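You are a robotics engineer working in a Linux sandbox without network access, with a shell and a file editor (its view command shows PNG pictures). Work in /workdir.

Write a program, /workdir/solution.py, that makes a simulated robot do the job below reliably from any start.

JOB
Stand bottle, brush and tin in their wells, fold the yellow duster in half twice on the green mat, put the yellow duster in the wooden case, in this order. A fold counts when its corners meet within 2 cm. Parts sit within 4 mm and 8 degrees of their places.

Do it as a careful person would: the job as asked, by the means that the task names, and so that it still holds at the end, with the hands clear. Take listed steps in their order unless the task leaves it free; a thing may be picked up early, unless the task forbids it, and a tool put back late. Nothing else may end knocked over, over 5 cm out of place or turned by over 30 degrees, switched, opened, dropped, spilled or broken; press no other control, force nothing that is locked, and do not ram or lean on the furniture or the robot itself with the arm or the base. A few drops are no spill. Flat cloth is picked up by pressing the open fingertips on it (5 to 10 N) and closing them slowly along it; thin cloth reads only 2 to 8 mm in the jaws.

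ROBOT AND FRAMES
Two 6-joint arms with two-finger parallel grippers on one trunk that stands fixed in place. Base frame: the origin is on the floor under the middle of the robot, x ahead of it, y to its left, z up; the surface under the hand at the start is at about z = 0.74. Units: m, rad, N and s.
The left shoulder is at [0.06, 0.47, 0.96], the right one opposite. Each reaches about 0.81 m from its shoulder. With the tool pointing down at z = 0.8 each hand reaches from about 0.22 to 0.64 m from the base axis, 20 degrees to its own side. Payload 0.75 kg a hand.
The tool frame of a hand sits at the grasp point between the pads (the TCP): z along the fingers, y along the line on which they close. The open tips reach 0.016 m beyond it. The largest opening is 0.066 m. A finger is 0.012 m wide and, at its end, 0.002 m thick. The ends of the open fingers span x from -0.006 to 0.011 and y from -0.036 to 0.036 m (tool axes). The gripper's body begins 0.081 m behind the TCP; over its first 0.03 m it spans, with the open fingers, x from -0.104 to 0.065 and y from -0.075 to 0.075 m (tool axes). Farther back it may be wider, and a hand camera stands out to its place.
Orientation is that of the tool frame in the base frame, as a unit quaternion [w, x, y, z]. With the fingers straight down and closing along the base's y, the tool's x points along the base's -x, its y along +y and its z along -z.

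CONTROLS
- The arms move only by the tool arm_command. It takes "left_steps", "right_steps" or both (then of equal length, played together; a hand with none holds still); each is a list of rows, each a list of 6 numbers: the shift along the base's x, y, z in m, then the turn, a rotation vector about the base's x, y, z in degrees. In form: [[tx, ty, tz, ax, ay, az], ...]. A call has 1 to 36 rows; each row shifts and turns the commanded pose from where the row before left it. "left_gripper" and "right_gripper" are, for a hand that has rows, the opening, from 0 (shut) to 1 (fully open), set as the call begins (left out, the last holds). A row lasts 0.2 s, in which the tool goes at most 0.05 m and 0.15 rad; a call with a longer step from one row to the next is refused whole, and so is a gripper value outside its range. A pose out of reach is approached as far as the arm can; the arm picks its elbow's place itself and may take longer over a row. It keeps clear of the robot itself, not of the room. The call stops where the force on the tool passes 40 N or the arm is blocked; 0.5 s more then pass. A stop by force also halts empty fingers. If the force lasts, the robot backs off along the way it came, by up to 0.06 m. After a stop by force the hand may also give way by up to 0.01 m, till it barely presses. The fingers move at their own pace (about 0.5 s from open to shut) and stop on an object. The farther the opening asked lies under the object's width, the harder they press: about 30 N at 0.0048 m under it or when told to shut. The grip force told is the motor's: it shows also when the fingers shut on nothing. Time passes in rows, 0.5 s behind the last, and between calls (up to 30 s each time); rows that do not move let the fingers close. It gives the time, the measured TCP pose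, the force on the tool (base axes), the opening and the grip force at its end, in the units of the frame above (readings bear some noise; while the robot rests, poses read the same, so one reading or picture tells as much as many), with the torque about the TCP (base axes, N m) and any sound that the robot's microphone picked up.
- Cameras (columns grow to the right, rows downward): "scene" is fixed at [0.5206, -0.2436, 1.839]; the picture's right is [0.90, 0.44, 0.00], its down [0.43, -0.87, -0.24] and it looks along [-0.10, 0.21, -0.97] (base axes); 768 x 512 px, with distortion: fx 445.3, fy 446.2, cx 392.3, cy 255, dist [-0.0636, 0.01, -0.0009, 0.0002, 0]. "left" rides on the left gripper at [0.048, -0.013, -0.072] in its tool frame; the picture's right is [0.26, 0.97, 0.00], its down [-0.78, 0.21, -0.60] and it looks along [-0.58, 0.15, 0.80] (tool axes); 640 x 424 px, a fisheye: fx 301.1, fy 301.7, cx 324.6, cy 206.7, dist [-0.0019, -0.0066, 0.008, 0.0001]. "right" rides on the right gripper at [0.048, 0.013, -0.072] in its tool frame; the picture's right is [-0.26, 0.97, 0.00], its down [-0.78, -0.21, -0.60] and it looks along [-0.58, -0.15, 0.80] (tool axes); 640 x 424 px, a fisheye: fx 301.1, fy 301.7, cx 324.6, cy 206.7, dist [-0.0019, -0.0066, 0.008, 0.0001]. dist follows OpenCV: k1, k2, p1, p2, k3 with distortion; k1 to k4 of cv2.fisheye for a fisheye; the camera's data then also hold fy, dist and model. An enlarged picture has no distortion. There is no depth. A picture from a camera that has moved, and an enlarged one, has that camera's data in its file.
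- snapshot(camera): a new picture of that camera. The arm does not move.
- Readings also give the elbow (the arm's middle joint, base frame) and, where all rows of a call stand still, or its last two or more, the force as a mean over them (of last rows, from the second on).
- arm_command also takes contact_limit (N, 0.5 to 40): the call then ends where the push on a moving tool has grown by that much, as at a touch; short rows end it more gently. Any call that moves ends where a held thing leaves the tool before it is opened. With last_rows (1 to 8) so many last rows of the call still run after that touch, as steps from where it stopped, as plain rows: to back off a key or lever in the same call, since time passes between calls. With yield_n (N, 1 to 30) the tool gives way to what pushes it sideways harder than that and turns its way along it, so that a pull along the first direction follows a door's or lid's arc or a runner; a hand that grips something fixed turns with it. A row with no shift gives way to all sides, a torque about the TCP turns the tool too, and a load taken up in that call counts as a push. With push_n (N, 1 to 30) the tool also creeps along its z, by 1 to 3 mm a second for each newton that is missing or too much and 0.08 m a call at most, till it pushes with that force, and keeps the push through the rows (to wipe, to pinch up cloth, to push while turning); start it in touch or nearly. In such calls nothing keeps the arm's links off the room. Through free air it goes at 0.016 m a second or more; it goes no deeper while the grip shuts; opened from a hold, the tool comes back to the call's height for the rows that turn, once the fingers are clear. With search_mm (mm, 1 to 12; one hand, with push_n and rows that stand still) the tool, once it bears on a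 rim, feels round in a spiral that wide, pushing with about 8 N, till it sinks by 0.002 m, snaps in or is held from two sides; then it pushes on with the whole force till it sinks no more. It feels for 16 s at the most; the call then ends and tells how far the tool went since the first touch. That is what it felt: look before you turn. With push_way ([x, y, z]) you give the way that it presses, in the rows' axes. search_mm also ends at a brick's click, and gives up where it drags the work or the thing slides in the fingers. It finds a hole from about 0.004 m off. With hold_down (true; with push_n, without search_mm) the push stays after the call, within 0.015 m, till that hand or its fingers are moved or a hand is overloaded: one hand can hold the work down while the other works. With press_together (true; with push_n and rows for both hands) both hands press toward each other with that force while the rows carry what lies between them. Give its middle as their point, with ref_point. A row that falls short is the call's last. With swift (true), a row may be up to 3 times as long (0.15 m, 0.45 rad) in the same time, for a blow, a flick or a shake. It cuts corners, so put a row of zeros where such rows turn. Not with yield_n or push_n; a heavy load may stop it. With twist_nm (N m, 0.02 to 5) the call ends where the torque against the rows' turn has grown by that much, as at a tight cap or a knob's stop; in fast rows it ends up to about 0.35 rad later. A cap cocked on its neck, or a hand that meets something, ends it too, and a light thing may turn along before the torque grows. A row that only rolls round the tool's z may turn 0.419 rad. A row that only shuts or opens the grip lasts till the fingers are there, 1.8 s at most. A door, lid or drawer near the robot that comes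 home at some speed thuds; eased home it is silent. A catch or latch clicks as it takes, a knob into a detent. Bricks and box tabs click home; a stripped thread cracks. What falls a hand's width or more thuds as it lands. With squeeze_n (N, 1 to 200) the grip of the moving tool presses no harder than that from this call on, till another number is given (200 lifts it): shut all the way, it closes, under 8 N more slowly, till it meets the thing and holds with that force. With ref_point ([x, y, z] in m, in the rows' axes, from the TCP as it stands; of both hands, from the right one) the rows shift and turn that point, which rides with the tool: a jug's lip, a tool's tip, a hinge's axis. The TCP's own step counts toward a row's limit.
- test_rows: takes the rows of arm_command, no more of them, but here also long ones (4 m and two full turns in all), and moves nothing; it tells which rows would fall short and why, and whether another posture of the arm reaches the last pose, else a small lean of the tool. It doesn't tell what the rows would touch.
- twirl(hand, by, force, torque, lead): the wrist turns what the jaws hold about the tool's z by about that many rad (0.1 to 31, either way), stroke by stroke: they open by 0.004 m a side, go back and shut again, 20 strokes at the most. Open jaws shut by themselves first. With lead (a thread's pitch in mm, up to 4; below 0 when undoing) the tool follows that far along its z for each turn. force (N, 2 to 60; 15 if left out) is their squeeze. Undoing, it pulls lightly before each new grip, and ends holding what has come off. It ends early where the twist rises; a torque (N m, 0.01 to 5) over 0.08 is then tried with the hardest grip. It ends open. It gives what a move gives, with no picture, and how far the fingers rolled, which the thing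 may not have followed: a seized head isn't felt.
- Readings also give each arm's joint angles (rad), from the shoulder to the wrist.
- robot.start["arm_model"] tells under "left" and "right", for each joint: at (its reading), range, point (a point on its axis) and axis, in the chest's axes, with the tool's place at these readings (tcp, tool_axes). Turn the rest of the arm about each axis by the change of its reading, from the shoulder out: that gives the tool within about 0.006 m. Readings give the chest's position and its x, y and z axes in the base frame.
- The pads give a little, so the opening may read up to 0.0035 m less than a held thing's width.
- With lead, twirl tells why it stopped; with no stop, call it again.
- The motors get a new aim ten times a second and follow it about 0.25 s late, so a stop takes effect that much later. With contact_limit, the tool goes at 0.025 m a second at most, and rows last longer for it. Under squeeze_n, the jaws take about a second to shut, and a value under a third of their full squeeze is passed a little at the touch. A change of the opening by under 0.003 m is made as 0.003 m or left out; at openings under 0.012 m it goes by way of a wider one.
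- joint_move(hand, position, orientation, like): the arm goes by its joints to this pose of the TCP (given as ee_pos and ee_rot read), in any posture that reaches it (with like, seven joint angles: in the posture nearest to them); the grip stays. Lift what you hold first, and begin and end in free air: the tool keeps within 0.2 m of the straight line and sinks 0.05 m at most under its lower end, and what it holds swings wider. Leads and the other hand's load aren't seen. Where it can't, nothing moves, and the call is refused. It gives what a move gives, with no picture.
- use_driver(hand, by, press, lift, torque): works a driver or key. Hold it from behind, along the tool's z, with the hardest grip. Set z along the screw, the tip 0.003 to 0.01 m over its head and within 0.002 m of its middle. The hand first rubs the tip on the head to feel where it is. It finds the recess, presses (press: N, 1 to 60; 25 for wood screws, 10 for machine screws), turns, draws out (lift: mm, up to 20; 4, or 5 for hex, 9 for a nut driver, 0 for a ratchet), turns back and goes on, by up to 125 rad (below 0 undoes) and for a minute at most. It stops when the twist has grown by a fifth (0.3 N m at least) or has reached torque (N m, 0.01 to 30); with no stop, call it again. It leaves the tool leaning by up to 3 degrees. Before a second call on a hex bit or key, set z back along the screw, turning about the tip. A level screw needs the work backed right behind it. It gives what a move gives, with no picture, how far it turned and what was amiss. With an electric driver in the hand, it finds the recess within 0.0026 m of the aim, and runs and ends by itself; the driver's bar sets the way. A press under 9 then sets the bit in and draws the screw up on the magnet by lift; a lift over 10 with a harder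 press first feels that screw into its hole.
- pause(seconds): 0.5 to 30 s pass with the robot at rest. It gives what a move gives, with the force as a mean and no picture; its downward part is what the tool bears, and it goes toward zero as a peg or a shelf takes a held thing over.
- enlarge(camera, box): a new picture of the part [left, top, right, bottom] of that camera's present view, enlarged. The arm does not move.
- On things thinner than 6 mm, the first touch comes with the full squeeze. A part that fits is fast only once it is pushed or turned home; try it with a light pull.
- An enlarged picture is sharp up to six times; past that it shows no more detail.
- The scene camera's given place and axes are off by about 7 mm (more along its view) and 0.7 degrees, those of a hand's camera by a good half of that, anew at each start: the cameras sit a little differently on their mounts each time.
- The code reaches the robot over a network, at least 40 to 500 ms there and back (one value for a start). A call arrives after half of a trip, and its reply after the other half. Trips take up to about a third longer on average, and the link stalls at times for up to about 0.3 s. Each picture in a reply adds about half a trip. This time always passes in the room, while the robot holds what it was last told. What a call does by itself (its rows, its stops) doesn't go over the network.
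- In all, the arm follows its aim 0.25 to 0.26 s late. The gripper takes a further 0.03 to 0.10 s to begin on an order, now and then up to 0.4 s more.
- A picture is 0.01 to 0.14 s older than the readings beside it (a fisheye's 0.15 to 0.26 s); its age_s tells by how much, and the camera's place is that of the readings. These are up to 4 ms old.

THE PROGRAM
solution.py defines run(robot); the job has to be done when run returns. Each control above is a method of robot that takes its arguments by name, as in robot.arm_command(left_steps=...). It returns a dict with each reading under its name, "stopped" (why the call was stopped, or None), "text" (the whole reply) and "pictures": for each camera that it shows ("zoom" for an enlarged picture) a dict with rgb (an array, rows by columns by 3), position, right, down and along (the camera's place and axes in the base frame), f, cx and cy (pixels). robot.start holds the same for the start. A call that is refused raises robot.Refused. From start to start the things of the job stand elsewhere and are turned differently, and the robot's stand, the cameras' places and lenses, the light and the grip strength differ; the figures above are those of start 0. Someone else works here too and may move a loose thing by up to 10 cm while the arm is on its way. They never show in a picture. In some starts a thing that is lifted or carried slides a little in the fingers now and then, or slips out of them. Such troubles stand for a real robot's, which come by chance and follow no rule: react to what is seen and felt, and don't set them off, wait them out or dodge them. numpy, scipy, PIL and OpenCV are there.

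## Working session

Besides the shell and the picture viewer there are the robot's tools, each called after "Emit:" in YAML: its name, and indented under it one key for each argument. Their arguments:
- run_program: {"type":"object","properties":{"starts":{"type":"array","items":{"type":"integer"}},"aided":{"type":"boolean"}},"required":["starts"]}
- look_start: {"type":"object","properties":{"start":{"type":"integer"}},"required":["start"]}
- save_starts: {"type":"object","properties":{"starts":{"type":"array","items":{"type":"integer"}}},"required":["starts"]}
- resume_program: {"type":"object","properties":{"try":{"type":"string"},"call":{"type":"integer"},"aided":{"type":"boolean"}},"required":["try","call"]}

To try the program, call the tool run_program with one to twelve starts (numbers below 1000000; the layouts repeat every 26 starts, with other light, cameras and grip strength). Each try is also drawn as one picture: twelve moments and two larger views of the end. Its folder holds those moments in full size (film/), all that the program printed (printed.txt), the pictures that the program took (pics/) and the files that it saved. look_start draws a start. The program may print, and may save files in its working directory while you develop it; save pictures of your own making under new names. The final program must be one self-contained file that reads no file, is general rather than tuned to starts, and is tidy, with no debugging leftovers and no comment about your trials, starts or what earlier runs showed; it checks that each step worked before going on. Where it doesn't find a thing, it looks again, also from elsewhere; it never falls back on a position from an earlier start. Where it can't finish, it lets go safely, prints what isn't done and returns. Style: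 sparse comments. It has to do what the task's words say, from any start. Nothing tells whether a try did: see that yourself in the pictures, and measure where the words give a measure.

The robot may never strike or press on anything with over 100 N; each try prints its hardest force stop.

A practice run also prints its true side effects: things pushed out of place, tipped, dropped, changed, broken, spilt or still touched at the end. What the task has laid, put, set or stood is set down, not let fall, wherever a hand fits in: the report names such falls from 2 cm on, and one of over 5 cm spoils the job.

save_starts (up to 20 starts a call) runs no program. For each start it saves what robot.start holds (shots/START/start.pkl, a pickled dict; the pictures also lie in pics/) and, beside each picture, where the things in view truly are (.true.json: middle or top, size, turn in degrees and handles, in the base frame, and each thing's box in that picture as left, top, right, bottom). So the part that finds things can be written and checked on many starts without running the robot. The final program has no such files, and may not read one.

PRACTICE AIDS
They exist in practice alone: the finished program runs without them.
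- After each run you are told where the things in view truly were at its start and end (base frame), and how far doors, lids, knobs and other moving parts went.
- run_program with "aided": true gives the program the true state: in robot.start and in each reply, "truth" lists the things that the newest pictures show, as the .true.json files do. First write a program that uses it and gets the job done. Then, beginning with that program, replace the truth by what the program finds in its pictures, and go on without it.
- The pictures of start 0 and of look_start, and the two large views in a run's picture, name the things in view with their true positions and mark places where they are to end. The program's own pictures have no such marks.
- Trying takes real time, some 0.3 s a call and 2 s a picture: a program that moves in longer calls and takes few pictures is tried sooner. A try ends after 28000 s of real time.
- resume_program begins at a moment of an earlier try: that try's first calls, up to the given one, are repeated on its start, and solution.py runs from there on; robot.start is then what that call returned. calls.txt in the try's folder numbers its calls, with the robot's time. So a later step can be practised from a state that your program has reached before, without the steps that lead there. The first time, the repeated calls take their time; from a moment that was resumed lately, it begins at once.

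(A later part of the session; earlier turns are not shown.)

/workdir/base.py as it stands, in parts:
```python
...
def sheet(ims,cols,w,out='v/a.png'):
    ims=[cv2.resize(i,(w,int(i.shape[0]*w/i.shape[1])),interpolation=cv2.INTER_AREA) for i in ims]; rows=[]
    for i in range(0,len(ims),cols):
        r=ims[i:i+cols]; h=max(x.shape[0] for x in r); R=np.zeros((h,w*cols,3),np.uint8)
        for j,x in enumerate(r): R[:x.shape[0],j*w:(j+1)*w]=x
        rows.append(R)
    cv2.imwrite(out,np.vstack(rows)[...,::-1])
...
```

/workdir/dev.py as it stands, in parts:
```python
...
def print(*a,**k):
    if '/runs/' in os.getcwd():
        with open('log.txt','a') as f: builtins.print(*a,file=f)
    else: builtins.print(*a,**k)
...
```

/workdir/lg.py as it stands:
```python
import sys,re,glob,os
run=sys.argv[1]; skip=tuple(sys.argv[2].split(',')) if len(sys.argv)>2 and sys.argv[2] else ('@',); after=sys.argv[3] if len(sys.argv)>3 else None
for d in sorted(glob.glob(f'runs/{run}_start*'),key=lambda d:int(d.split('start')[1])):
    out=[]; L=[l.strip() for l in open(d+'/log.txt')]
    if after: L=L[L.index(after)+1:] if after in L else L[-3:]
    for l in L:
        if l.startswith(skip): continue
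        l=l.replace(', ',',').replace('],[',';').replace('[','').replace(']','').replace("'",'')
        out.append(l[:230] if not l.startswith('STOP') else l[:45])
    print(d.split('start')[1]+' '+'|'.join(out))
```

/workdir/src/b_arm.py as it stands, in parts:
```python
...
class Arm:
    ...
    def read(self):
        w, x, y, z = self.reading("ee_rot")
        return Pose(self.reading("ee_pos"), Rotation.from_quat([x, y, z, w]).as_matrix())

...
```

```bash
cd /workdir && cat dev.py tail.py mk.sh e35.py e36.py sp.py && python3 lg.py 074 wall,case,at,off,h1,moved,land,astride,scoop,below,STOP
```

```text
import os, builtins
def print(*a,**k):
    if '/runs/' in os.getcwd():
        with open('log.txt','a') as f: builtins.print(*a,file=f)
    else: builtins.print(*a,**k)
START=int(os.getcwd().split('start')[-1]) if '/runs/' in os.getcwd() else 0
np.set_printoptions(precision=3,suppress=True,linewidth=200)
import pickle, json
def dump(tag,arm,goal=None):
    r=arm.pose; s=''
    if goal is not None: g=goal.gap(r); s=f'err {np.round(g[:3]*1e3,1)} {np.round(np.degrees(g[3:]),1)}'
    print(tag,arm.side[0],'t',arm.rig.state['t'],r.p.round(4),s,'F',arm.reading('force'),'w',arm.width,arm.rig.state['stopped'] or '')
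def thing(r,name,key='centre'):
    return next((t for t in r['truth'] if t['name']==name and key in t),None)
def cube(c,r):
    return np.array(c)+np.array([[a,b,d] for a in(-1,1) for b in(-1,1) for d in(-1,1)])*r
def load(path):
    p=json.load(open(path+'.json')); p['rgb']=cv2.imread(path+'.png')[...,::-1].copy(); return Picture(p)
def save_state(rig,case,name='state.pkl',**more):
    o=rig.overview
    pickle.dump(dict(arms=[(a.offsets,a.mount_error,a.mount.p,a.mount.R) for a in rig.arms],case=(case.p,case.R),view=(o.pose.p,o.pose.R),start=rig.robot.start,**more),open(name,'wb'))
def restore(robot,path):
    d=pickle.load(open(path,'rb')); now=robot.start; robot.start=d['start']; rig=Rig(robot); robot.start=now
    rig.state=robot.pause(seconds=.5)
    for a,(o,m,p,R) in zip(rig.arms,d['arms']):
        a.offsets,a.mount_error,a.mount=o,m,Pose(p,R); a.resync()
    rig.overview.pose=Pose(*d['view'])
    return rig,Pose(*d['case']),d
def surveyed(robot):
    rig=Rig(robot); rig.park(); f=f'/workdir/cache/{START}.pkl'
    if os.path.exists(f):
        d=pickle.load(open(f,'rb'))
        for a,(o,m,p,R) in zip(rig.arms,d['arms']):
            a.q=a.q+o-a.offsets; a.offsets,a.mount_error=o,m
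        rig.overview.pose=Pose(*d['view']); return rig,Pose(*d['case'])
    sv=Survey(rig,find_case(rig)); sv.run(); save_state(rig,sv.case); return rig,sv.case
def true_corners(rig):
    t=thing(rig.robot.enlarge(camera='scene',box=rig.overview.box(cube(getattr(rig,'where',[.42,.05,TABLE]),[.25,.35,0]))),'yellow duster'); rig.true=np.array(t['own_corners']); return rig.true
def mm(v,yaw=0): return (np.asarray(v)@rot_z(yaw)*1e3).round().astype(int).tolist()
def gaps(rig,tag,yaw,pairs):
    k=true_corners(rig); d=k[:,None]-k; open('marks.txt','a').write(f'{tag.split()[0]}:{rig.robot.n} '); print(tag,[mm(k[i]-k[j],yaw) for i,j in pairs],*(['max %.0f/%.0f'%(norm(d[...,:2]).max()*1e3,norm(d).max()*1e3)] if len(pairs)>2 else []))
def keep(pic,name,**more):
    pickle.dump(dict(pic=pic.__dict__|dict(rgb=pic.rgb,pose=(pic.pose.p,pic.pose.R),told=None,tool=(pic.tool.p,pic.tool.R) if hasattr(pic,'tool') else None),**more),open(name+'.pkl','wb'))
def fetch(path):
    d=pickle.load(open(path,'rb')); p=Picture.__new__(Picture); p.__dict__.update(d['pic']); p.pose=p.told=Pose(*p.pose); p.tool=p.tool and Pose(*p.tool); return p,d
def slide(rig,case,goal):
    L=rig.left; way=case.R.T@unit(goal-case.p); best=None
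    for w in (way,-way):
        p=w/np.abs(w[:2]/(CASE_HALF-WALL/2)).max()
        side=0 if abs(p[0])>CASE_HALF[0]-WALL else 1
        p[1-side]=np.clip(p[1-side],*[(-.105,.045),(-.08,.08)][1-side])
        d=norm(case@p-SHOULDER['left'])
        if best is None or d<best[0]: best=d,p,side
    _,p,side=best; R=tool_axes(case.yaw+[-np.pi/2,0][side]); p=case@p+UP*.013
    P=L.reach(p,R); rig.travel({L:P+UP*.1},grips={L:.035}); L.follow([P+UP*.03,P],.02); L.grip(0,4)
    L.follow([L.reach(p+(goal-case.p)*t,R) for t in np.linspace(0,1,5)[1:]],.015,free=False); L.grip(.03,3); L.follow([L.aim+UP*.1],free=False)
NAMES=dict(bottle='fluid bottle',brush='record brush',tin='putty tin',case='wooden case')
def tcase(r):
    t=thing(r,'wooden case','top')
    if t: R=rot_z(np.radians(t['yaw']+90)); return Pose(np.array(t['top'])+R@[.029,0,-.005],R)
def tpose(t,name):
    return Pose(np.array(t['centre'])-UP*t['size'][2]/2,rot_z(np.radians(t['yaw']+90*(name=='case'))))
def check(b,part):
    r=b.rig.robot.snapshot(camera='left')
    if 'truth' not in r: return ''
    t,c=thing(r,NAMES[part.name]),tcase(r)
    return 'T%s/%d'%(mm((c@part.well).p-tpose(t,part.name).p),t['tilt']) if t and c else 'T?'
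ALL=[(1,2),(0,2),(3,2)]
def cloth_ready(robot):
    rig,case=surveyed(robot); b=Bench(rig,case); b.parts=[]; b.see_case=lambda guess=None: b.set_case(guess or b.case)
    b.slide(Pose([.41,.38,TABLE])); del b.see_case
    return rig,b

_run=run
class Counting:
    def __init__(s,r): s.__dict__.update(r=r,n=0)
    def __setattr__(s,k,v): setattr(s.r,k,v)
    def __getattr__(s,k):
        f=getattr(s.r,k)
        if k in ('start','Refused'): return f
        def g(*a,**kw): s.__dict__['n']+=1; return f(*a,**kw)
        return g
def run(robot):
    import traceback
    try: _run(Counting(robot))
    except Exception as e: print('EXC',repr(e),[(f.name,f.lineno) for f in traceback.extract_tb(e.__traceback__)[-3:]])
#!/bin/bash
cd /workdir; cat src/[a-y]_*.py dev.py "$@" tail.py > solution.py; python3 -m py_compile solution.py
def run(robot):
    rig,b=cloth_ready(robot); d=Duster(rig); L,R=rig.arms; b.see_case(); d.V=[2,3,10,22,0,13,8,16,18,5,7,25,28,29,34,36,39,48].index(START)
    yaw,k=d.overview(np.array([.5,-.17,TABLE]),.33).box(0)
    below,yaw=d.first_fold(k,yaw)
    yaw,k=d.overview((below[L]+below[R])/2+flat(yaw)*.06,.22).box(yaw)
    G,s,v=d.second_fold(k[0],k[1]); m=G+(v-s)*.065
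    o=d.overview(m,.12); gaps(rig,'MAT',heading(s),ALL); keep(rig.look(cube(m,[.11,.11,0])),'mat',true=rig.true)
    yaw,k=o.box(heading(s)); rig.where=[.45,.2,TABLE]
    d.stow((k[0]+k[1])/2,flat(yaw),b.case); rig.park(); keep(rig.look(cube(b.case.p,[.17,.17,0])),'case')
def run(robot):
    rig,case,_=restore(robot,f'/workdir/cache/{START}.pkl'); L,R=rig.arms; d=Duster(rig); d.V=VV
    b=Bench(rig,Pose([.41,.38,TABLE])); b.parts=[]; b.see_case()
    yaw,k=d.overview(np.array([.45,0.02,TABLE]),.22).box(.72)
    G,s,v=d.second_fold(k[0],k[1]); m=G+(v-s)*.065
    o=d.overview(m,.12); gaps(rig,'MAT',heading(s),ALL); keep(rig.look(cube(m,[.11,.11,0])),'mat',true=rig.true)
    yaw,k=o.box(heading(s)); rig.where=[.45,.2,TABLE]
    d.stow((k[0]+k[1])/2,flat(yaw),b.case); rig.park(); keep(rig.look(cube(b.case.p,[.17,.17,0])),'case')
VV=0
import sys,glob; exec(open('base.py').read())
run,cols,w=sys.argv[1],int(sys.argv[2]),int(sys.argv[3]); ims=[]
for a in sys.argv[4:]:
    s,n=a.split(':'); f=sorted(glob.glob(f'runs/{run}_start{s}/{n}.pkl'))
    if not f: continue
    p,d=fetch(f[-1]); im=((p.rgb/255.)**.8*255).astype(np.uint8); cv2.putText(im,s+os.path.basename(f[-1])[:-4],(5,20),0,.7,(255,255,255),2); ims.append(im)
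sheet(ims,cols,w)
0 e1 3,-10,11;12,6,1|stair 10,3,11|up2 0.00 0,-6,11|G True 22,-2 -3,9|servo 3 2 -22,24,27|held -3,5,1;-3,22,47;-8,37,47 max 38/60|e2 -3,5,1;24,-8,6;4,-10,23 max 30/30|MAT -4,5,1;24,-10,0;10,-15,10 max 31/31|V 1 -2|shut 2.6 1,0,3 -4,4,1;24,-7,0;9,-12,9 max 30/30|in 2.4 -8,4,1;20,-5,0;6,-10,10 max 29/29|CASE -8,4,1;20,-5,0;6,-10,11 max 29/29|-99,-57
3 e1 7,-3,7;0,5,1|stair 3,7,7|up2 0.00 3,0,7|G True 1,2 -1,2|servo 3 -1 -24,25,28|held -2,1,2;-22,22,46;-25,26,48 max 36/60|e2 -2,1,1;-5,-20,15;-6,-9,12 max 22/26|MAT -2,1,1;-5,-23,0;-5,-13,2 max 25/25|V 1 -6|shut 3.0 4,2,6 0,1,1;-2,-23,0;-6,-14,2 max 25/25|in 2.6 -4,2,1;-7,-19,0;-16,-11,2 max 21/21|CASE -4,2,1;-7,-19,0;-16,-11,2 max 21/21|-84,-72
10 e1 6,-7,2;6,4,5|stair 7,6,2|up2 0.00 6,-4,3|G True 4,11 -4,10|servo 2 -1 -24,23,29|held -4,8,3;-19,28,45;-16,28,51 max 34/61|e2 -4,4,1;8,0,24;-10,2,24 max 18/26|MAT -4,4,1;15,-9,11;-11,-1,18 max 26/27|V 2 -7|shut 8.3 3,-1,3 -5,4,1;13,-11,11;-10,-7,19 max 23/25|in 2.6 -6,5,1;2,-16,7;-17,-13,18 max 22/28|CASE -6,5,1;2,-16,7;-16,-14,17 max 22/27|-87,-67
13 e1 8,-2,5;4,8,2|stair 1,8,5|up2 0.00 2,-2,4|G True 13,4 -5,7|servo 0 None -37,37,31|held -5,7,1;-23,38,52;-21,41,53 max 46/70|e2 -6,6,2;-1,8,26;-2,33,21 max 33/39|MAT -6,5,1;0,-1,4;-1,29,11 max 30/31|V 2 0|shut 3.4 1,2,11 -5,6,1;-1,4,3;-15,33,7 max 37/37|in 3.4 -9,6,1;-5,13,4;-26,40,11 max 47/48|CASE -9,6,1;-5,13,5;-25,40,11 max 47/48|-88,-80
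22 e1 6,-2,8;-1,8,2|stair 2,6,8|up2 0.00 -3,-1,16|G True 10,-2 -5,2|servo 2 1 -22,25,30|held -3,1,2;-2,15,52;-11,26,45 max 28/54|e2 -4,0,1;25,-9,9;15,1,21 max 30/31|MAT -4,-1,1;25,-10,2;22,-3,13 max 31/31|V 0 4|shut 2.4 4,3,12 0,0,1;30,-6,2;18,0,13 max 30/30|in 2.2 -5,0,1;26,-4,3;6,-3,13 max 31/31|CASE -5,0,1;26,-4,4;6,-3,14 max 31/31|-79,-63
28 e1 8,4,3;-3,11,0|stair -4,8,3|up2 0.00 -2,1,0|G True 3,-2 -8,-2|servo 2 1 -24,27,29|held -9,-2,1;-21,26,52;-29,32,47 max 43/64|e2 -9,-2,1;-3,8,37;-29,19,10 max 35/39|MAT -9,-2,1;13,-7,7;-25,19,3 max 46/46|V 0 -4|shut 1.8 0,1,1 -6,-1,1;16,-1,5;-28,17,3 max 47/47|in 1.8 -8,0,1;18,7,5;-38,13,3 max 56/56|CASE -8,0,1;18,6,5;-38,13,3 max 57/57|-82,-82
```

```bash
cd /workdir && python3 sp.py 074 4 480 0:w0 0:w1 0:w5 0:mat 3:w0 3:w1 3:w5 3:mat 10:w0 10:w1 10:w5 10:mat; ls runs/074_start0 runs/074_start3 runs/074_start10
```

```text
runs/074_start0:
before20.pkl
before3.pkl
belowl.pkl
belowr.pkl
calls.txt
case.pkl
film
film.png
in.pkl
log.txt
marks.txt
mat.pkl
pics
printed.txt
shut3.pkl
solution.py
up20.pkl
w0.pkl
w1.pkl
w2.pkl
w3.pkl
w5.pkl

runs/074_start10:
before20.pkl
before3.pkl
belowl.pkl
belowr.pkl
calls.txt
case.pkl
film
film.png
in.pkl
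log.txt
marks.txt
mat.pkl
pics
printed.txt
shut3.pkl
solution.py
up20.pkl
w0.pkl
w1.pkl
w2.pkl
w5.pkl

runs/074_start3:
before20.pkl
before3.pkl
belowl.pkl
belowr.pkl
calls.txt
case.pkl
film
film.png
in.pkl
log.txt
marks.txt
mat.pkl
pics
printed.txt
shut3.pkl
solution.py
up20.pkl
w0.pkl
w1.pkl
w2.pkl
w3.pkl
w5.pkl
```

View /workdir/v/a.png

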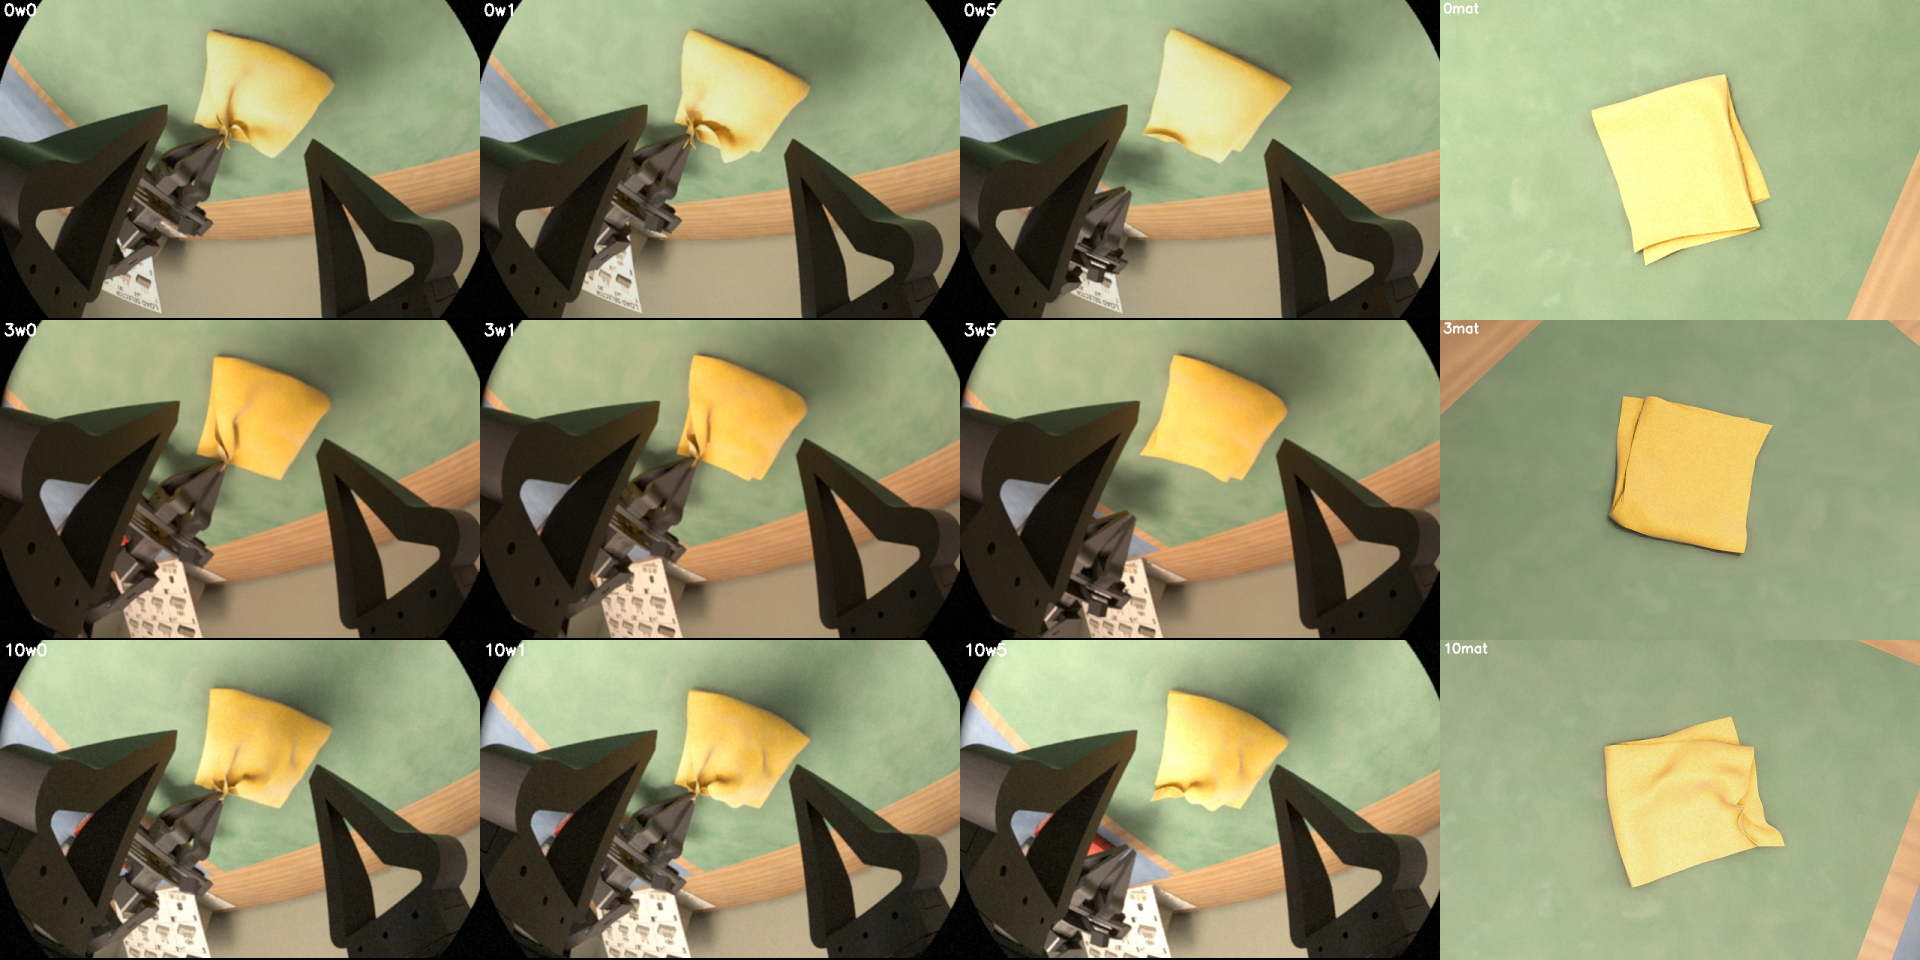

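```bash
cd /workdir && ls -tr *.py old/ | tr '\n' ' '; echo; ls runs | tr '\n' ' ' | sed 's/_start/:/g'; echo; sed -n '/def peel_route/,$p' old/f_cloth_057.py | head -90; python3 lg.py 057 wall,case,at,off,h1,moved,land,astride,scoop,below,STOP
```

```text
mont.py lib0.py kin.py crop.py film.py e27.py show.py t1.py e28.py r1.py e29.py t2.py p1.py sp.py t3.py t4.py t5.py t6.py t7.py t8.py t9.py t10.py t11.py e30.py t12.py base.py p2.py e31.py t13.py t14.py p3.py lg.py t15.py t16.py e32.py t17.py t18.py e33.py e34.py e35.py tail.py dev.py e36.py solution.py  old/: t1.py t2.py t3.py t4.py t5.py e1.py t6.py t7.py t8.py t9.py t10.py t11.py t12.py t13.py e2.py t14.py t15.py e3.py e4.py e5.py e6.py cl.py e7.py e8.py t16.py e9.py t17.py t18.py e10.py t19.py e11.py e12.py t21.py e13.py t20.py t22.py t23.py cl3.py e14.py t24.py e15.py cl4.py e16.py t25.py cl5.py e17.py e18.py cl6.py cl2.py e19.py e20.py t26.py e21.py cl7.py e22.py cl8.py e23.py cl9.py e24.py t27.py e25.py bx.sh cm.py e26.py t28.py src_034 f_cloth_mirrored.py f_cloth_053.py f_cloth_057.py 
003:0 004:16 005:16 005:3 006:27 006:30 006:35 007:0 008:10 008:3 009:13 010:10 010:13 010:2 010:22 010:8 011:117 011:13 011:143 011:39 011:65 011:91 012:13 012:39 012:65 013:39 014:112 014:138 014:34 014:60 014:8 014:86 015:2 016:10 016:13 016:2 016:22 016:28 016:29 016:3 016:34 016:36 016:39 016:48 016:8 017:10 017:13 017:2 017:22 017:28 017:29 017:3 017:34 017:36 017:39 017:48 017:8 018:10 018:13 018:2 018:22 018:28 018:3 018:34 018:39 018:8 019:10 019:13 019:2 019:22 019:28 019:29 019:3 019:34 019:36 019:39 019:48 019:8 020:10 020:13 020:2 020:22 020:28 020:3 020:34 020:8 021:10 021:13 021:2 021:22 021:28 021:29 021:3 021:36 021:8 022:10 022:13 022:2 022:22 022:3 022:8 023:10 023:13 023:2 023:22 023:28 023:3 023:34 023:8 024:10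 024:13 024:2 024:22 024:28 024:3 024:34 024:8 025:10 025:13 025:2 025:22 025:28 025:29 025:3 025:34 025:36 025:39 025:48 025:8 026:10 026:13 026:2 026:22 026:28 026:29 026:3 026:34 026:36 026:39 026:48 026:8 027:10 027:13 027:2 027:22 027:28 027:29 027:3 027:34 027:36 027:39 027:48 027:8 028:10 028:13 028:2 028:22 028:28 028:29 028:3 028:34 028:36 028:39 028:48 028:8 029:10 029:13 029:2 029:22 029:28 029:29 029:3 029:34 029:36 029:39 029:48 029:8 030:10 030:13 030:2 030:22 030:28 030:29 030:3 030:34 030:36 030:39 030:48 030:8 031:10 031:13 031:2 031:22 031:28 031:29 031:3 031:34 031:36 031:39 031:48 031:8 032:10 032:13 032:2 032:22 032:28 032:29 032:3 032:34 032:36 032:39 032:48 032:8 033:10 033:13 033:2 033:22 033:28 033:29 033:3 033:34 033:36 033:39 033:48 033:8 034:10 034:13 034:2 034:22 034:28 034:29 034:3 034:34 034:36 034:39 034:48 034:8 035:10 035:13 035:2 035:22 035:28 035:29 035:3 035:34 035:36 035:39 035:48 035:8 036:10 036:13 036:2 036:22 036:28 036:29 036:3 036:34 036:36 036:39 036:48 036:8 037:10 037:13 037:2 037:22 037:28 037:29 037:3 037:34 037:36 037:39 037:48 037:8 038:10 038:112 038:13 038:138 038:2 038:28 038:3 038:34 038:36 038:60 038:8 038:86 039:0 039:14 039:16 039:18 039:22 039:24 039:25 039:3 039:5 039:6 039:7 039:8 040:0 040:14 040:24 040:3 040:8 041:0 041:24 041:8 042:0 042:24 042:8 043:24 044:24 045:16 045:24 046:0 046:24 046:8 047:0 047:24 047:8 048:10 048:13 048:14 048:16 048:18 048:2 048:22 048:25 048:3 048:5 048:6 048:7 049:10 049:16 050:10 050:13 050:16 050:6 051:10 051:14 051:25 051:7 052:10 052:2 052:22 052:3 053:10 053:2 053:22 053:3 054:0 054:10 054:14 054:2 054:22 054:3 055:10 056:3 057:0 057:10 057:13 057:14 057:2 057:22 057:3 057:8 058:3 059:3 060:3 061:10 062:3 063:10 064:13 065:3 066:10 067:3 068:10 069:10 070:10 070:2 070:3 071:10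 072:10 073:10 074:0 074:10 074:13 074:22 074:28 074:3 
    def peel_route(self, arm, start, pivot, end, s, v, n=12):
        """The held corner swings about the pivot on a circle that leans toward the spine, turning over as it goes."""
        first, last = Pose(start, tool_axes(heading(s + v), 0.75)), Pose(start, tool_axes(heading(s - v), -0.8))
        side = v * np.cos(0.58) + UP * np.sin(0.58)
        angles = [np.arctan2((p - pivot) @ v, (pivot - p) @ s) for p in (start, end)]

        def circle(t):
            angle = np.interp(t, [0, 1], angles)
            return pivot + 0.107 * (side * np.sin(angle) - s * np.cos(angle))

        route = []
        for t in np.linspace(0, 1, n + 1)[1:]:
            point = circle(t) + (start - circle(0)) * max(0, 1 - 3 * t) + (end - circle(1)) * max(0, 3 * t - 2)
            point = point + s * 0.025 * np.sin(min(2 * t, 1) * np.pi)
            route.append(clear_of_table(arm.reach(point, first.toward(last, min(1, 1.15 * t)).R)))
        return route

    def second_fold(self, corner, target):
        rig, arm, watcher = self.rig, self.rig.left, self.rig.right
        s = unit(target - corner)
        v = np.cross(s, UP)
        inward, out = unit(s + v), unit(s - v)
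        axes = tool_axes(heading(inward), 0.75)
        rig.travel({arm: arm.reach(corner + inward * 0.018, tool_axes(heading(inward), 0.2)) + UP * 0.05},
                   grips={arm: FULL_OPEN}, rest=1)
        corner = self.find_corner(arm, corner, -inward)
        if corner is None:
            raise Trouble("a corner of the duster is not where it was seen")
        keep(self.pic, 'before2', true=true_corners(rig))  #dev
        point = corner + inward * 0.02
        arm.follow([arm.reach(point, axes) + UP * 0.04])
        self.scoop({arm: arm.reach(point, axes, FULL_OPEN)})
        arm.follow([arm.reach(point + UP * 0.012, axes)], 0.008, free=False)
        arm.follow([arm.reach(point + UP * 0.03, axes)], 0.008, rest=1)
        keep(arm.look(), 'up2', true=true_corners(rig), corner=corner); gaps(rig, 'up2', heading(inward), [(1, 2)])  #dev
        pivot = (corner + target) / 2
        route = self.peel_route(arm, point + UP * 0.012, pivot, target - s * 0.046 + v * 0.022 + UP * 0.018, s, v)
        for i in range(0, len(route), 3):
            arm.follow(route[i:i + 3], 0.015, rest=1)
        rig.travel({watcher: watcher.reach(pivot + v * 0.03 - s * 0.015 + UP * 0.14, tool_axes(heading(s), 0.1))},
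                   grips={watcher: FULL_OPEN}, rest=1)
        for step in range(4):
            pic = watcher.look()
            outline = Outline(pic, target + (v - s) * 0.06, 0.16)
            if step == 0:
                seen = outline.square(target, (-s, v))[0]
                target = target if seen is None else seen
                k = true_corners(rig); print('G', seen is not None, mm(target - k[3], heading(s))[:2], mm(k[0] - k[3], heading(s))[:2])  #dev
            spare = outline.edge(target - s * self.FOLD + v * 0.025, -s)
            side = self.SIDE - (arm.tip - target) @ v
            keep(pic, f'w{step}', true=rig.true, s=s, v=v, target=target, tip=arm.tip)  #dev
            if spare is None or step == 3 or (abs(spare) < 0.0015 and abs(side) < 0.003):
                break
            arm.follow([arm.aim + s * np.clip(1.5 * spare, -0.006, 0.025) + v * side], 0.005, rest=1)
        print('servo', step, spare and round(spare * 1e3), mm(arm.tip - target, heading(s))); gaps(rig, 'held', heading(s), ALL)  #dev
        arm.grip(0.009, 6)
        at = arm.aim
        arm.follow([at + out * 0.03, at + out * 0.05 + UP * 0.02, at + out * 0.06 + UP * 0.06], 0.008)
        keep(watcher.look(), 'w5', true=rig.true)  #dev
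        rig.aside(watcher)
        return target, s, v

    def pat(self, corner, out):
        """Press the turned-up tips down."""
        arm, axes = self.rig.left, tool_axes(heading(out) - np.pi / 2)
        self.rig.travel({arm: arm.reach(corner - out * 0.05 + UP * 0.07, axes)}, grips={arm: 0})
        if self.V % 2:  #dev
            arm.follow([arm.reach(corner - out * 0.06 + UP * 0.035, axes), arm.reach(corner - out * 0.05 + UP * 0.007, axes)], 0.008)  #dev
            arm.follow([arm.reach(corner - out * 0.035 + UP * 0.005, axes), arm.reach(corner - out * 0.008 + UP * 0.004, axes)], 0.004, rest=1)  #dev
            print('z', mm(arm.tip - corner)[2]); arm.follow([arm.aim + UP * 0.04], 0.01); return  #dev
        for inside in (0.04, 0.025, 0.01):
            pose = arm.reach(corner - out * inside, axes)
            arm.follow([pose + UP * 0.035, pose + UP * 0.001, pose + UP * 0.035], 0.008)

    def stow(self, corner, out, case):
        """Take all four corners and draw the duster over the wall into the case."""
        rig, arm, depth = self.rig, self.rig.left, 0.023
        axes = tool_axes(heading(-out))
        rig.travel({arm: arm.reach(corner - out * depth, axes) + UP * 0.05}, grips={arm: FULL_OPEN}, rest=1)
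        seen = self.find_corner(arm, corner, out)
        point = (corner if seen is None else seen) - out * depth
        keep(self.pic, 'before3', true=true_corners(rig)); print('deep', [mm(k - rig.true[3], heading(out))[:2] for k in [*rig.true[:3], point]])  #dev
        self.scoop({arm: arm.reach(point, axes, FULL_OPEN)}, 0.005)
        rig.lift([arm], 0.035, rest=1)
        keep(arm.look(), 'up3', true=true_corners(rig), corner=point + out * depth); gaps(rig, 'up', heading(out), ALL)  #dev
        way, middle = flat(case.yaw + EIGHTH), case @ [-0.04, 0, FLOOR]
        route = [(middle + way * ahead + UP * high) for ahead, high in
                 [(-0.2, 0.05), (-0.08, 0.06), (0.02, 0.055), (0.075, 0.03), (0.078, 0.008)]]
        arm.follow([arm.reach(p, tool_axes(heading(-way))) for p in route], 0.015, rest=1)
        gaps(rig, 'in', heading(way), ALL)  #dev
0 e1 2,-3,18;6,13,1|up2 8,1,-8|G True 7,-11 9,-4|servo 1 1 -27,-19,19|held 21,4,6;-22,-18,29;-14,-12,36 max 48/53|e2 20,3,7;-1,11,16;-3,9,14 max 24/25|pat 20,3,7;-1,16,11;-6,12,11 max 27/28|deep 17,-11;10,12;4,12;-17,-25|up 10,-4,47;5,0,20;3,-2,33 max 10/48|in 236,25,-4;235,37,-21;229,27,-18 max 237/238|free 237,19,-6;235,36,-19;228,36,-19 max 238/238|CASE 236,9,-14;236,39,-17;228,52,-20 max 240/240
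2 e1 9,-5,7;9,7,4|up2 9,1,-5|G False 6,-8 2,-5|servo 3 -2 -25,-14,16|held 14,-9,0;-30,-19,25;-24,-14,34 max 45/52|e2 14,-10,0;-8,4,16;-8,5,18 max 26/32|pat 14,-10,0;-7,8,12;-5,6,11 max 27/30|deep 4,-16;-1,10;0,8;-22,-22|up 3,-18,2;-5,-10,17;0,2,29 max 20/34|in -6,-24,4;237,24,5;247,11,16 max 255/255|free -7,-24,4;235,25,6;246,16,5 max 256/256|CASE -7,-24,4;235,25,7;245,19,5 max 256/256
3 e1 6,0,2;6,9,10|up2 3,0,-1|G True 3,2 2,-1|servo 2 -1 -10,-17,20|held 4,0,1;-6,-8,29;-6,-8,32 max 13/34|e2 4,3,0;5,2,19;0,1,19 max 5/20|z 3|pat 5,5,0;18,32,8;16,32,9 max 37/38|deep 7,-2;36,4;35,6;16,-1|up 8,-7,0;33,2,31;33,2,34 max 33/48|in -1,-47,0;255,-57,12;255,-57,15 max 261/261|free -1,-47,0;249,-51,7;257,-47,15 max 262/262|z 2|CASE 3,-49,0;224,-48,5;254,-62,5 max 261/261
8 EXC Trouble(a corner of the duster is not where it was seen) (run,1715),(first_fold,1188),(take_hem,1151)
10 e1 11,-2,2;8,10,1|up2 8,1,-1|G True 6,7 1,-8|servo 2 0 -19,-15,18|held 1,-3,0;-19,-10,26;-17,-9,32 max 22/37|e2 1,-3,0;-6,7,15;-5,6,17 max 12/20|pat 1,-3,0;-6,11,8;-3,12,9 max 16/18|deep -2,-3;4,12;7,10;-10,4|up 0,1,10;3,0,-1;6,4,7 max 7/11|in 1,1,10;3,0,0;6,4,8 max 7/10|free 8,4,12;10,10,3;13,8,5 max 15/16|CASE 20,3,5;26,24,0;31,28,0 max 42/42
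13 e1 5,0,2;5,10,5|up2 6,1,-2|G True 9,2 4,1|servo 2 0 -22,-20,27|held 6,1,1;-16,-18,39;-13,-15,43 max 30/49|e2 6,1,2;-9,17,20;-2,4,17 max 22/29|z 6|pat 6,1,1;-8,23,1;0,16,8 max 26/26|deep 4,-4;14,19;12,9;-8,17|up -2,-5,37;6,0,45;4,-6,53 max 9/53|in 195,55,13;202,59,22;200,57,29 max 210/211|free 197,61,1;201,82,5;207,67,10 max 218/218|z 4|CASE 197,66,-2;206,81,-2;212,77,1 max 225/225
14 EXC Trouble("the dusters corners could not be picked up") (run,1715),(first_fold,1188),(take_hem,1160)
22 e1 3,-11,11;11,5,4|up2 11,-4,4|G True -2,8 -11,-3|servo 0 None -50,-19,16|held -11,-3,11;-284,-8,4;-289,2,0 max 289/289|e2 -11,-3,11;-284,-8,4;-289,2,0 max 289/289|z 4|pat -4,4,12;-277,6,1;-290,-6,0 max 290/290|deep -1,5;-218,171;-235,169;-19,11|up 4,7,2;-198,157,-36;-212,155,-36 max 263/266|in 5,7,4;-224,-46,-20;-240,-74,-20 max 258/259|free 11,3,19;-220,-50,-7;-235,-78,-7 max 260/261|z 3|CASE 23,4,9;-222,-72,0;-223,-95,-9 max 265/266
```

```bash
cd /workdir/old && for f in cl.py cl2.py cl3.py cl4.py cl5.py cl6.py cl7.py cl8.py cl9.py; do echo "== $f: $(grep -o 'def [a-z_0-9]*' $f | cut -c5- | tr '\n' ' ')"; done; for i in $(seq 5 26); do echo "e$i: $(wc -l < e$i.py) $(grep -o 'def [a-z_0-9]*' e$i.py | cut -c5- | tr '\n' ' ')"; done; grep -n "HAND_BODY" ../src/*.py | head -3; sed -n 1,60p ../src/e_parts.py
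```

```text
== cl.py: yellowness outline quad tip_pose reach_pose both pinch zs truth rolled trial 
== cl2.py: __init__ quad corner edge hand_sight tip_pose reach_pose roll_for both near press shut pinch report zs truth aside drag __init__ pose take at go fold goal release scoop corner_scoop edge_scoop carry slack 
== cl3.py: leaning __init__ pose scoop_pose take __init__ go drape let_go errs 
== cl4.py: slide keyed lean_pose open_up fold1 flip at carry_in 
== cl5.py: clearances margins leant plan local f jac __init__ go edge_take take_head drape_path carry_edge 
== cl6.py: tipz level_roll edge_take at heights carry_edge edge_take carry_edge fold1 
== cl7.py: raw jog settle2 fold1 glide close_on edge_take corner_take fold2 carry_case close_on edge_take corner_take 
== cl8.py: tips side_shot step_take note flip2 low_drag 
== cl9.py: lowest scoop_at tilt_flip_path fold1 
e5: 28 run at go 
e6: 15 run 
e7: 35 run at go 
e8: 12 run 
e9: 83 run at go left right take at hold at 
e10: 56 run at go at 
e11: 19 run pairs 
e12: 32 run 
e13: 24 run 
e14: 26 run at 
e15: 24 run at 
e16: 11 run 
e17: 24 run 
e18: 21 run 
e19: 15 run 
e20: 28 run 
e21: 9 run 
e22: 9 run 
e23: 14 run 
e24: 24 ends run 
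e25: 30 run 
e26: 21 run 
../src/e_parts.py:11:HAND_BODY = np.vstack([lattice([-0.04, -0.075, -0.15], [0.04, 0.075, -0.081], 0.026),
../src/e_parts.py:21:    return np.vstack([HAND_BODY, finger, finger * [1, -1, 1]])
../src/f_cloth.py:9:    return pose + UP * max(0.0, TABLE + gap - (pose @ HAND_BODY)[:, 2].min())


# ---------------------------------------------------------------- room for the hand

def lattice(low, high, gap):
    axes = [np.linspace(a, b, int((b - a) / gap) + 2) for a, b in zip(low, high)]
    points = np.stack(np.meshgrid(*axes), -1).reshape(-1, 3)
    return points[((points == low) | (points == high)).any(1)]


HAND_BODY = np.vstack([lattice([-0.04, -0.075, -0.15], [0.04, 0.075, -0.081], 0.026),
                       lattice([-0.104, -0.028, -0.16], [-0.04, 0.028, -0.081], 0.026),
                       lattice([0.03, -0.025, -0.11], [0.065, 0.025, -0.065], 0.02)])
FINGER = np.array([[x, y, z] for z in np.r_[16:-20:-5, -28:-65:-12]
                   for x in np.linspace(np.interp(z, [-58, 16], [-17, -1.5]), np.interp(z, [-40, 16], [19, 8.5]), 3)
                   for y in (0, np.interp(z, [-40, 16], [22, 2]))]) / 1e3


def hand_points(width):
    finger = FINGER + [0, width / 2, 0]
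    return np.vstack([HAND_BODY, finger, finger * [1, -1, 1]])


class Solid:
    """An upright prism with rounded sides, standing on the origin of its pose."""

    def __init__(self, pose, half, height, radius=0.0):
        self.pose, self.half, self.height, self.radius = pose, np.array(half), height, radius

    def distance(self, points):
        p = (points - self.pose.p) @ self.pose.R
        side = np.abs(p[..., :2]) - self.half
        side = norm(side.clip(0)) + side.max(-1).clip(None, 0) - self.radius
        top = np.abs(p[..., 2] - self.height / 2) - self.height / 2
        return np.hypot(side.clip(0), top.clip(0)) + np.maximum(side, top).clip(None, 0)


STAND = Solid(Pose([0, 0, 0]), [0.18, 0.8], 0.83)


def case_solids(case):
    x, y = CASE_HALF - WALL / 2
    return [Solid(case @ Pose([k * x, 0, 0]), [WALL / 2, y], CASE_HIGH) for k in (-1, 1)] + \
           [Solid(case @ Pose([0, k * y, 0]), [x, WALL / 2], CASE_HIGH) for k in (-1, 1)]


def room(poses, points, solids):
    """The least gap between points that ride on the poses and the solids."""
    points = np.vstack([pose @ points for pose in poses])
    return min(solid.distance(points).min() for solid in solids + [STAND])


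# ---------------------------------------------------------------- the parts

def cover(pic, points):
    """Mark what lies behind a convex thing as hidden."""
    if ((points - pic.pose.p) @ pic.pose.R[:, 2]).max() > 0:
        cv2.fillConvexPoly(pic.hidden, cv2.convexHull(np.clip(pic.project(points), -3e3, 3e3).astype(np.int32)), 255)
```

```bash
cd /workdir/old && sed -n '/def fold2/,/def carry_case/p' cl7.py | cut -c1-220 | head -30; echo ......; sed -n '/def take_head/,/def drape_path/p' cl5.py | cut -c1-200 | head -24; echo .....; cut -c1-200 e13.py | head -24
```

```text
def fold2(rig,T,take,lat=.048,inner=.034,side=.005,ahead=0):
    L=rig.left; s=unit(T([0,3])-T([1,2])); v=np.cross(s,UP); h=heading(v); E=T([1,2])+v*lat; G=T([0,3]); k0=rig.true
    rig.travel({L:reach_pose(L,E+s*.02,h)+UP*.05},grips={L:.06},rest=1); E=hand_sight(L).edge(E,-s); cut=(T([1,2])-E)@s
    p=edge_take(rig,L,E,s,h,.008,inner,*take); L.look()
    carry(rig,L,[(p+UP*.015,h)],.008,False,0); b=G+v*(lat+side)-s*(inner-cut-ahead); r=(b-p)@s/2
    P=[(p+(b-p)*(1-np.cos(t*np.pi))/2+UP*(.014+(r-.03)*np.sin(t*np.pi)),h) for t in np.linspace(0,1,9)[1:]]
    carry(rig,L,P,.015,True,0); L.settle(reach_pose(L,*P[-1]),.002,2); truth(rig,L,''); errs(rig,'held',heading(s),[(0,3),(1,3),(2,3)])
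    L.follow([L.aim+s*.03],.008,grips={L:.066}); L.look(); L.follow([L.aim+s*.02+UP*.008,L.aim+s*.04+UP*.05],.01); aside(rig)
    zs(rig,G+(v-s)*.06,[.11,.11,0],'FOLD2'); errs(rig,'e2',heading(s),[(0,3),(1,3),(2,3)]); print('Dmoved',((rig.true-k0)[3]@rot_z(heading(s))*1e3).round())
    return s,v
def carry_case(rig,T,e1,e2,home,corner,take):
......
def take_head(rig,k,d=.021):
    L,R=rig.arms; q=np.pi/4; S1,S0,F0,F1=k; s=unit(S1-S0+F1-F0); v=np.cross(s,UP); dy=heading(v)+q
    h=Hold(L,S0,q,q,[0,0],d); take(rig,[h],heading(v),.25,6); pl=h.corner+unit(s+v)*h.depth
    both(rig,{L:[leant(pl+UP*.008,dy,[0,-.25,.42])]},.008)
    g=unit(s-v); pr=F0+g*.017; P=tip_pose(pr,dy-2*q,-.42); rig.travel({R:P+UP*.05-g*.04},grips={R:.058}); R.follow([P+UP*.04],rest=1)
    k=hand_sight(R).corner(F0,-g,.045); pr=(F0 if k is None else k)+g*.017
    P=tip_pose(pr,dy-2*q,-.42); near(rig,{R:P},{}); press(rig,[R],5); shut(rig,[R],5)
    both(rig,{R:[leant(pr+UP*.012,dy-2*q,[0,0,-.47])]},.008); print('w',L.width,R.width,'span',norm(pl-pr))
    return pl,pr,s,v,dy
def drape_path(S,s,y,V):
.....
def run(robot):
    rig,case=surveyed(robot); L,R=rig.arms; q=np.pi/4
    V=[2,8,10,3,13,22,28,34,36,29,39,48].index(START); d=[.018,.022][V%2]; rel=V//2%2; print('variant',d,rel)
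    A,B,C,D=k=Sight(zs(rig,[.5,-.15,TABLE],[.3,.35,0],'')).quad(); gauge=(k-rig.true).mean(0)*[1,1,0]
    T=lambda i: at_height(rig.true[i].reshape(-1,3).mean(0)+gauge,TABLE)
    yaw=heading(D-A+C-B); H=[Hold(L,A,-q,-q,[-.1,.1],d),Hold(R,B,q,q,[-.1,-.1],d)]; take(rig,H,yaw,.15)
    P=Pair(rig,H,yaw); y=np.radians(-12); o=np.array([.33,-.16,TABLE]); P.drape(yaw,o,y,.253-d*.7); zs(rig,o+X*.06,[.2,.2,.05],'')
    m=T([2,3]); y=heading(np.cross(T(3)-T(2),UP)); u=flat(y)
    P.go([(m+u*.09+UP*.09,y),(m+u*.025+UP*.04,y)],.015); truth(rig,L,''); R.look()
    P.go([(T([2,3])+UP*.02,y)],.01)
    for h,i in zip(H,(3,2)): let_go(rig,h,T(i),y,rel)
    aside(rig); A,B,C,D=Sight(zs(rig,o+X*.06,[.12,.2,0],'FOLD1')).quad(); errs(rig,'e1',y,[(0,3),(1,2)]); yaw=heading(B+C-A-D)
    H=[Hold(L,A,q,.63,[-.1,-.55],d),Hold(R,D,-q,1.95,[.45,.45],d)]
    take(rig,H[1:],yaw,.1); both(rig,{R:[H[1].pose(H[1].corner+UP*.015,yaw)]},.008)
    take(rig,H[:1],yaw,.45); P=Pair(rig,H,yaw,.002); y=np.radians(-108); o=np.array([.42,-.025,TABLE]); P.drape(yaw,o,y,.289-d*.7); zs(rig,o-Y*.06,[.17,.17,0],'draped')
    u=flat(y); mid=lambda: T([1,2])-rot_z(y)@P.off[0]; m=mid()
    P.go([(m+u*.1+UP*.1,y),(m+u*.025+UP*.045,y)],.015); truth(rig,L,''); R.look()
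    P.go([(mid()+UP*.025,y)],.01); truth(rig,L,'down')
    let_go(rig,H[1],mid()+rot_z(y)@P.off[1],y,0,.008); aside(rig,R); H[0].lean*=.3; let_go(rig,H[0],T([1,2]),y,rel,.006); aside(rig,L)
    A,B,C,D=Sight(zs(rig,o-Y*.06,[.12,.12,0],'FOLD2')).quad(); errs(rig,'e2',y,[(0,1),(3,1),(2,1)]); yaw=heading(B+C-A-D)
    h=Hold(L,A,q,q,[0,0],.026); take(rig,[h],yaw,.1); P=Pair(rig,[h],yaw,0); g=flat(-q); o=np.array([.32,0,TABLE]); n=.17; y=-2*q
    P.go([(P.mid+UP*.02,yaw)],.008,False); print('w',L.width)
    P.go([(P.mid+g*.05+UP*.12,yaw),(o+g*(n+.02)+UP*(n+.03),y)]); robot.pause(seconds=1); truth(rig,L,'hang')
    P.go([(o+g*n+UP*n,y),(o+g*(n-.07)+UP*(n-.04),y),(o+g*.02+UP*.04,y)],.02); let_go(rig,h,o,y,0,.006); aside(rig,L); zs(rig,o+g*.08,[.13,.13,0],'CASE')
```

```bash
cd /workdir && for r in 018 019 020 021 022 023 024 025 026 027; do d=$(ls -d runs/${r}_start2); echo $r $(grep -c "draped" $d/solution.py) $(grep -c take_head $d/solution.py) $(ls $d/pics | grep -c png); done; for s in 2 8 10 3 13 22 28 34; do grep -h -E "^(e1|e2|EXC|STOP|down)" runs/019_start$s/printed.txt runs/019_start$s/log.txt 2>/dev/null | cut -c1-120 | tr '\n' '|'; echo; done
```

```text
018 1 0 48
019 1 0 20
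020 1 0 22
021 0 0 17
022 0 0 17
023 0 0 16
024 0 0 19
025 1 2 19
026 0 1 20
027 0 1 27
down w [0.0015, 0.0019] [[364, 0, 750], [334, -279, 741], [315, -283, 741], [367, 2, 740]] top 0.759 open 0.52 AD 11 BC |down w [0.0405, 0.0017] [[353, 0, 744], [366, -15, 756], [357, -20, 752], [353, -9, 741]] top 0.791 open 0.22 AD 9 BC 11|
down w [0.0016, 0.0003] [[352, 2, 755], [326, -276, 757], [316, -282, 741], [348, 6, 741]] top 0.759 open 0.53 AD 15 BC |down w [0.0396, 0.0021] [[336, -8, 748], [372, -11, 757], [355, 11, 750], [340, -6, 741]] top 0.814 open 0.23 AD 8 BC 29|
down w [0.0016, 0.0022] [[324, -18, 752], [327, -302, 741], [328, -309, 740], [319, -22, 740]] top 0.756 open 0.51 AD 14|down w [0.0397, 0.0019] [[303, -43, 745], [337, -70, 745], [301, -109, 741], [319, -36, 741]] top 0.784 open 0.28 AD 18 |
down w [0.0003, 0.0017] [[334, -41, 741], [339, -319, 748], [330, -324, 741], [324, -34, 740]] top 0.767 open 0.51 AD 12|down w [0.0403, 0.0017] [[309, -53, 742], [333, -56, 750], [259, -194, 741], [317, -44, 741]] top 0.774 open 0.35 AD 12 |
down w [0.0015, 0.0008] [[340, 3, 750], [323, -279, 751], [317, -286, 741], [337, 1, 740]] top 0.757 open 0.54 AD 11 BC |down w [0.0023, 0.0399] [[323, -69, 757], [333, -93, 740], [323, -62, 741], [328, -76, 741]] top 0.78 open 0.26 AD 18 BC|
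down w [0.0013, 0.0006] [[346, -11, 761], [304, -285, 752], [302, -292, 740], [340, -7, 741]] top 0.761 open 0.52 AD 21 |down w [0.0018, 0.0396] [[367, 26, 749], [343, -2, 741], [383, 42, 747], [345, -45, 741]] top 0.783 open 0.25 AD 75 BC 6|STOP stopped in row 2 (left hand): the force on the tool passed its limit at 40 N (the readings are from after the stop)|
STOP stopped in row 5 (right hand): the held thing left the tool; the commanded pose is now the measured one|down w [0.0016, 0.0] [[389, 1, 805], [340, -257, 741], [341, -282, 741], [366, 5, 741]] top 0.805 open 0.54 AD 68 BC 25 |down w [0.0397, 0.0024] [[382, 0, 740], [375, -13, 746], [364, -22, 745], [351, -18, 741]] top 0.782 open 0.23 AD 36 BC |
down w [0.0013, 0.0394] [[304, 100, 854], [330, -32, 743], [515, -92, 741], [304, -12, 741]] top 0.854 open 0.4 AD 159 B|STOP stopped in row 17 (right hand): the force on the tool passed its limit at 51 N (the readings are from after the sto|STOP stopped in row 7 (right hand): the force on the tool passed its limit at 40 N (the readings are from after the stop|down w [0.0403, 0.0] [[296, 135, 747], [314, -7, 744], [366, -87, 741], [304, -12, 753]] top 0.785 open 0.29 AD 147 BC 9|
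```

```bash
cd /workdir && for s in 2 8 10 3 13; do grep -h -E "^(e2)" runs/019_start$s/printed.txt runs/019_start$s/log.txt 2>/dev/null | cut -c1-120 | tr '\n' '|'; done; ls runs/019_start2/pics | grep png | tr '\n' ' '; cat > t19.py <<'E'
import sys,glob; exec(open('base.py').read())
ims=[]
for s in (2,8,10,3):
    f=sorted(glob.glob(f'runs/019_start{s}/pics/*.png'))
    z=[x for x in f if 'zoom' in x]; print(len(z))
    for x in z[7:11]:
        im=cv2.imread(x)[...,::-1].copy(); im=cv2.resize(im,(480,400)); cv2.putText(im,str(s)+' '+x[-12:-4],(5,20),0,.7,(255,255,255),2); ims.append(im)
sheet(ims,4,380)
E
python3 t19.py
```

```text
000_left.png 000_right.png 000_scene.png 003_zoom.png 006_left.png 007_right.png 019_zoom.png 022_left.png 023_right.png 025_left.png 026_right.png 032_zoom.png 034_right.png 043_right.png 046_right.png 048_right.png 053_zoom.png 055_left.png 066_left.png 072_zoom.png 5
5
5
5Traceback (most recent call last):
  File "/workdir/t19.py", line 8, in <module>
    sheet(ims,4,380)
    ~~~~~^^^^^^^^^^^
  File "<string>", line 16, in sheet
    return _nx.concatenate(arrs, 0, dtype=dtype, casting=casting)
           ~~~~~~~~~~~~~~~^^^^^^^^^^^^^^^^^^^^^^^^^^^^^^^^^^^^^^^
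ValueError: need at least one array to concatenate
```

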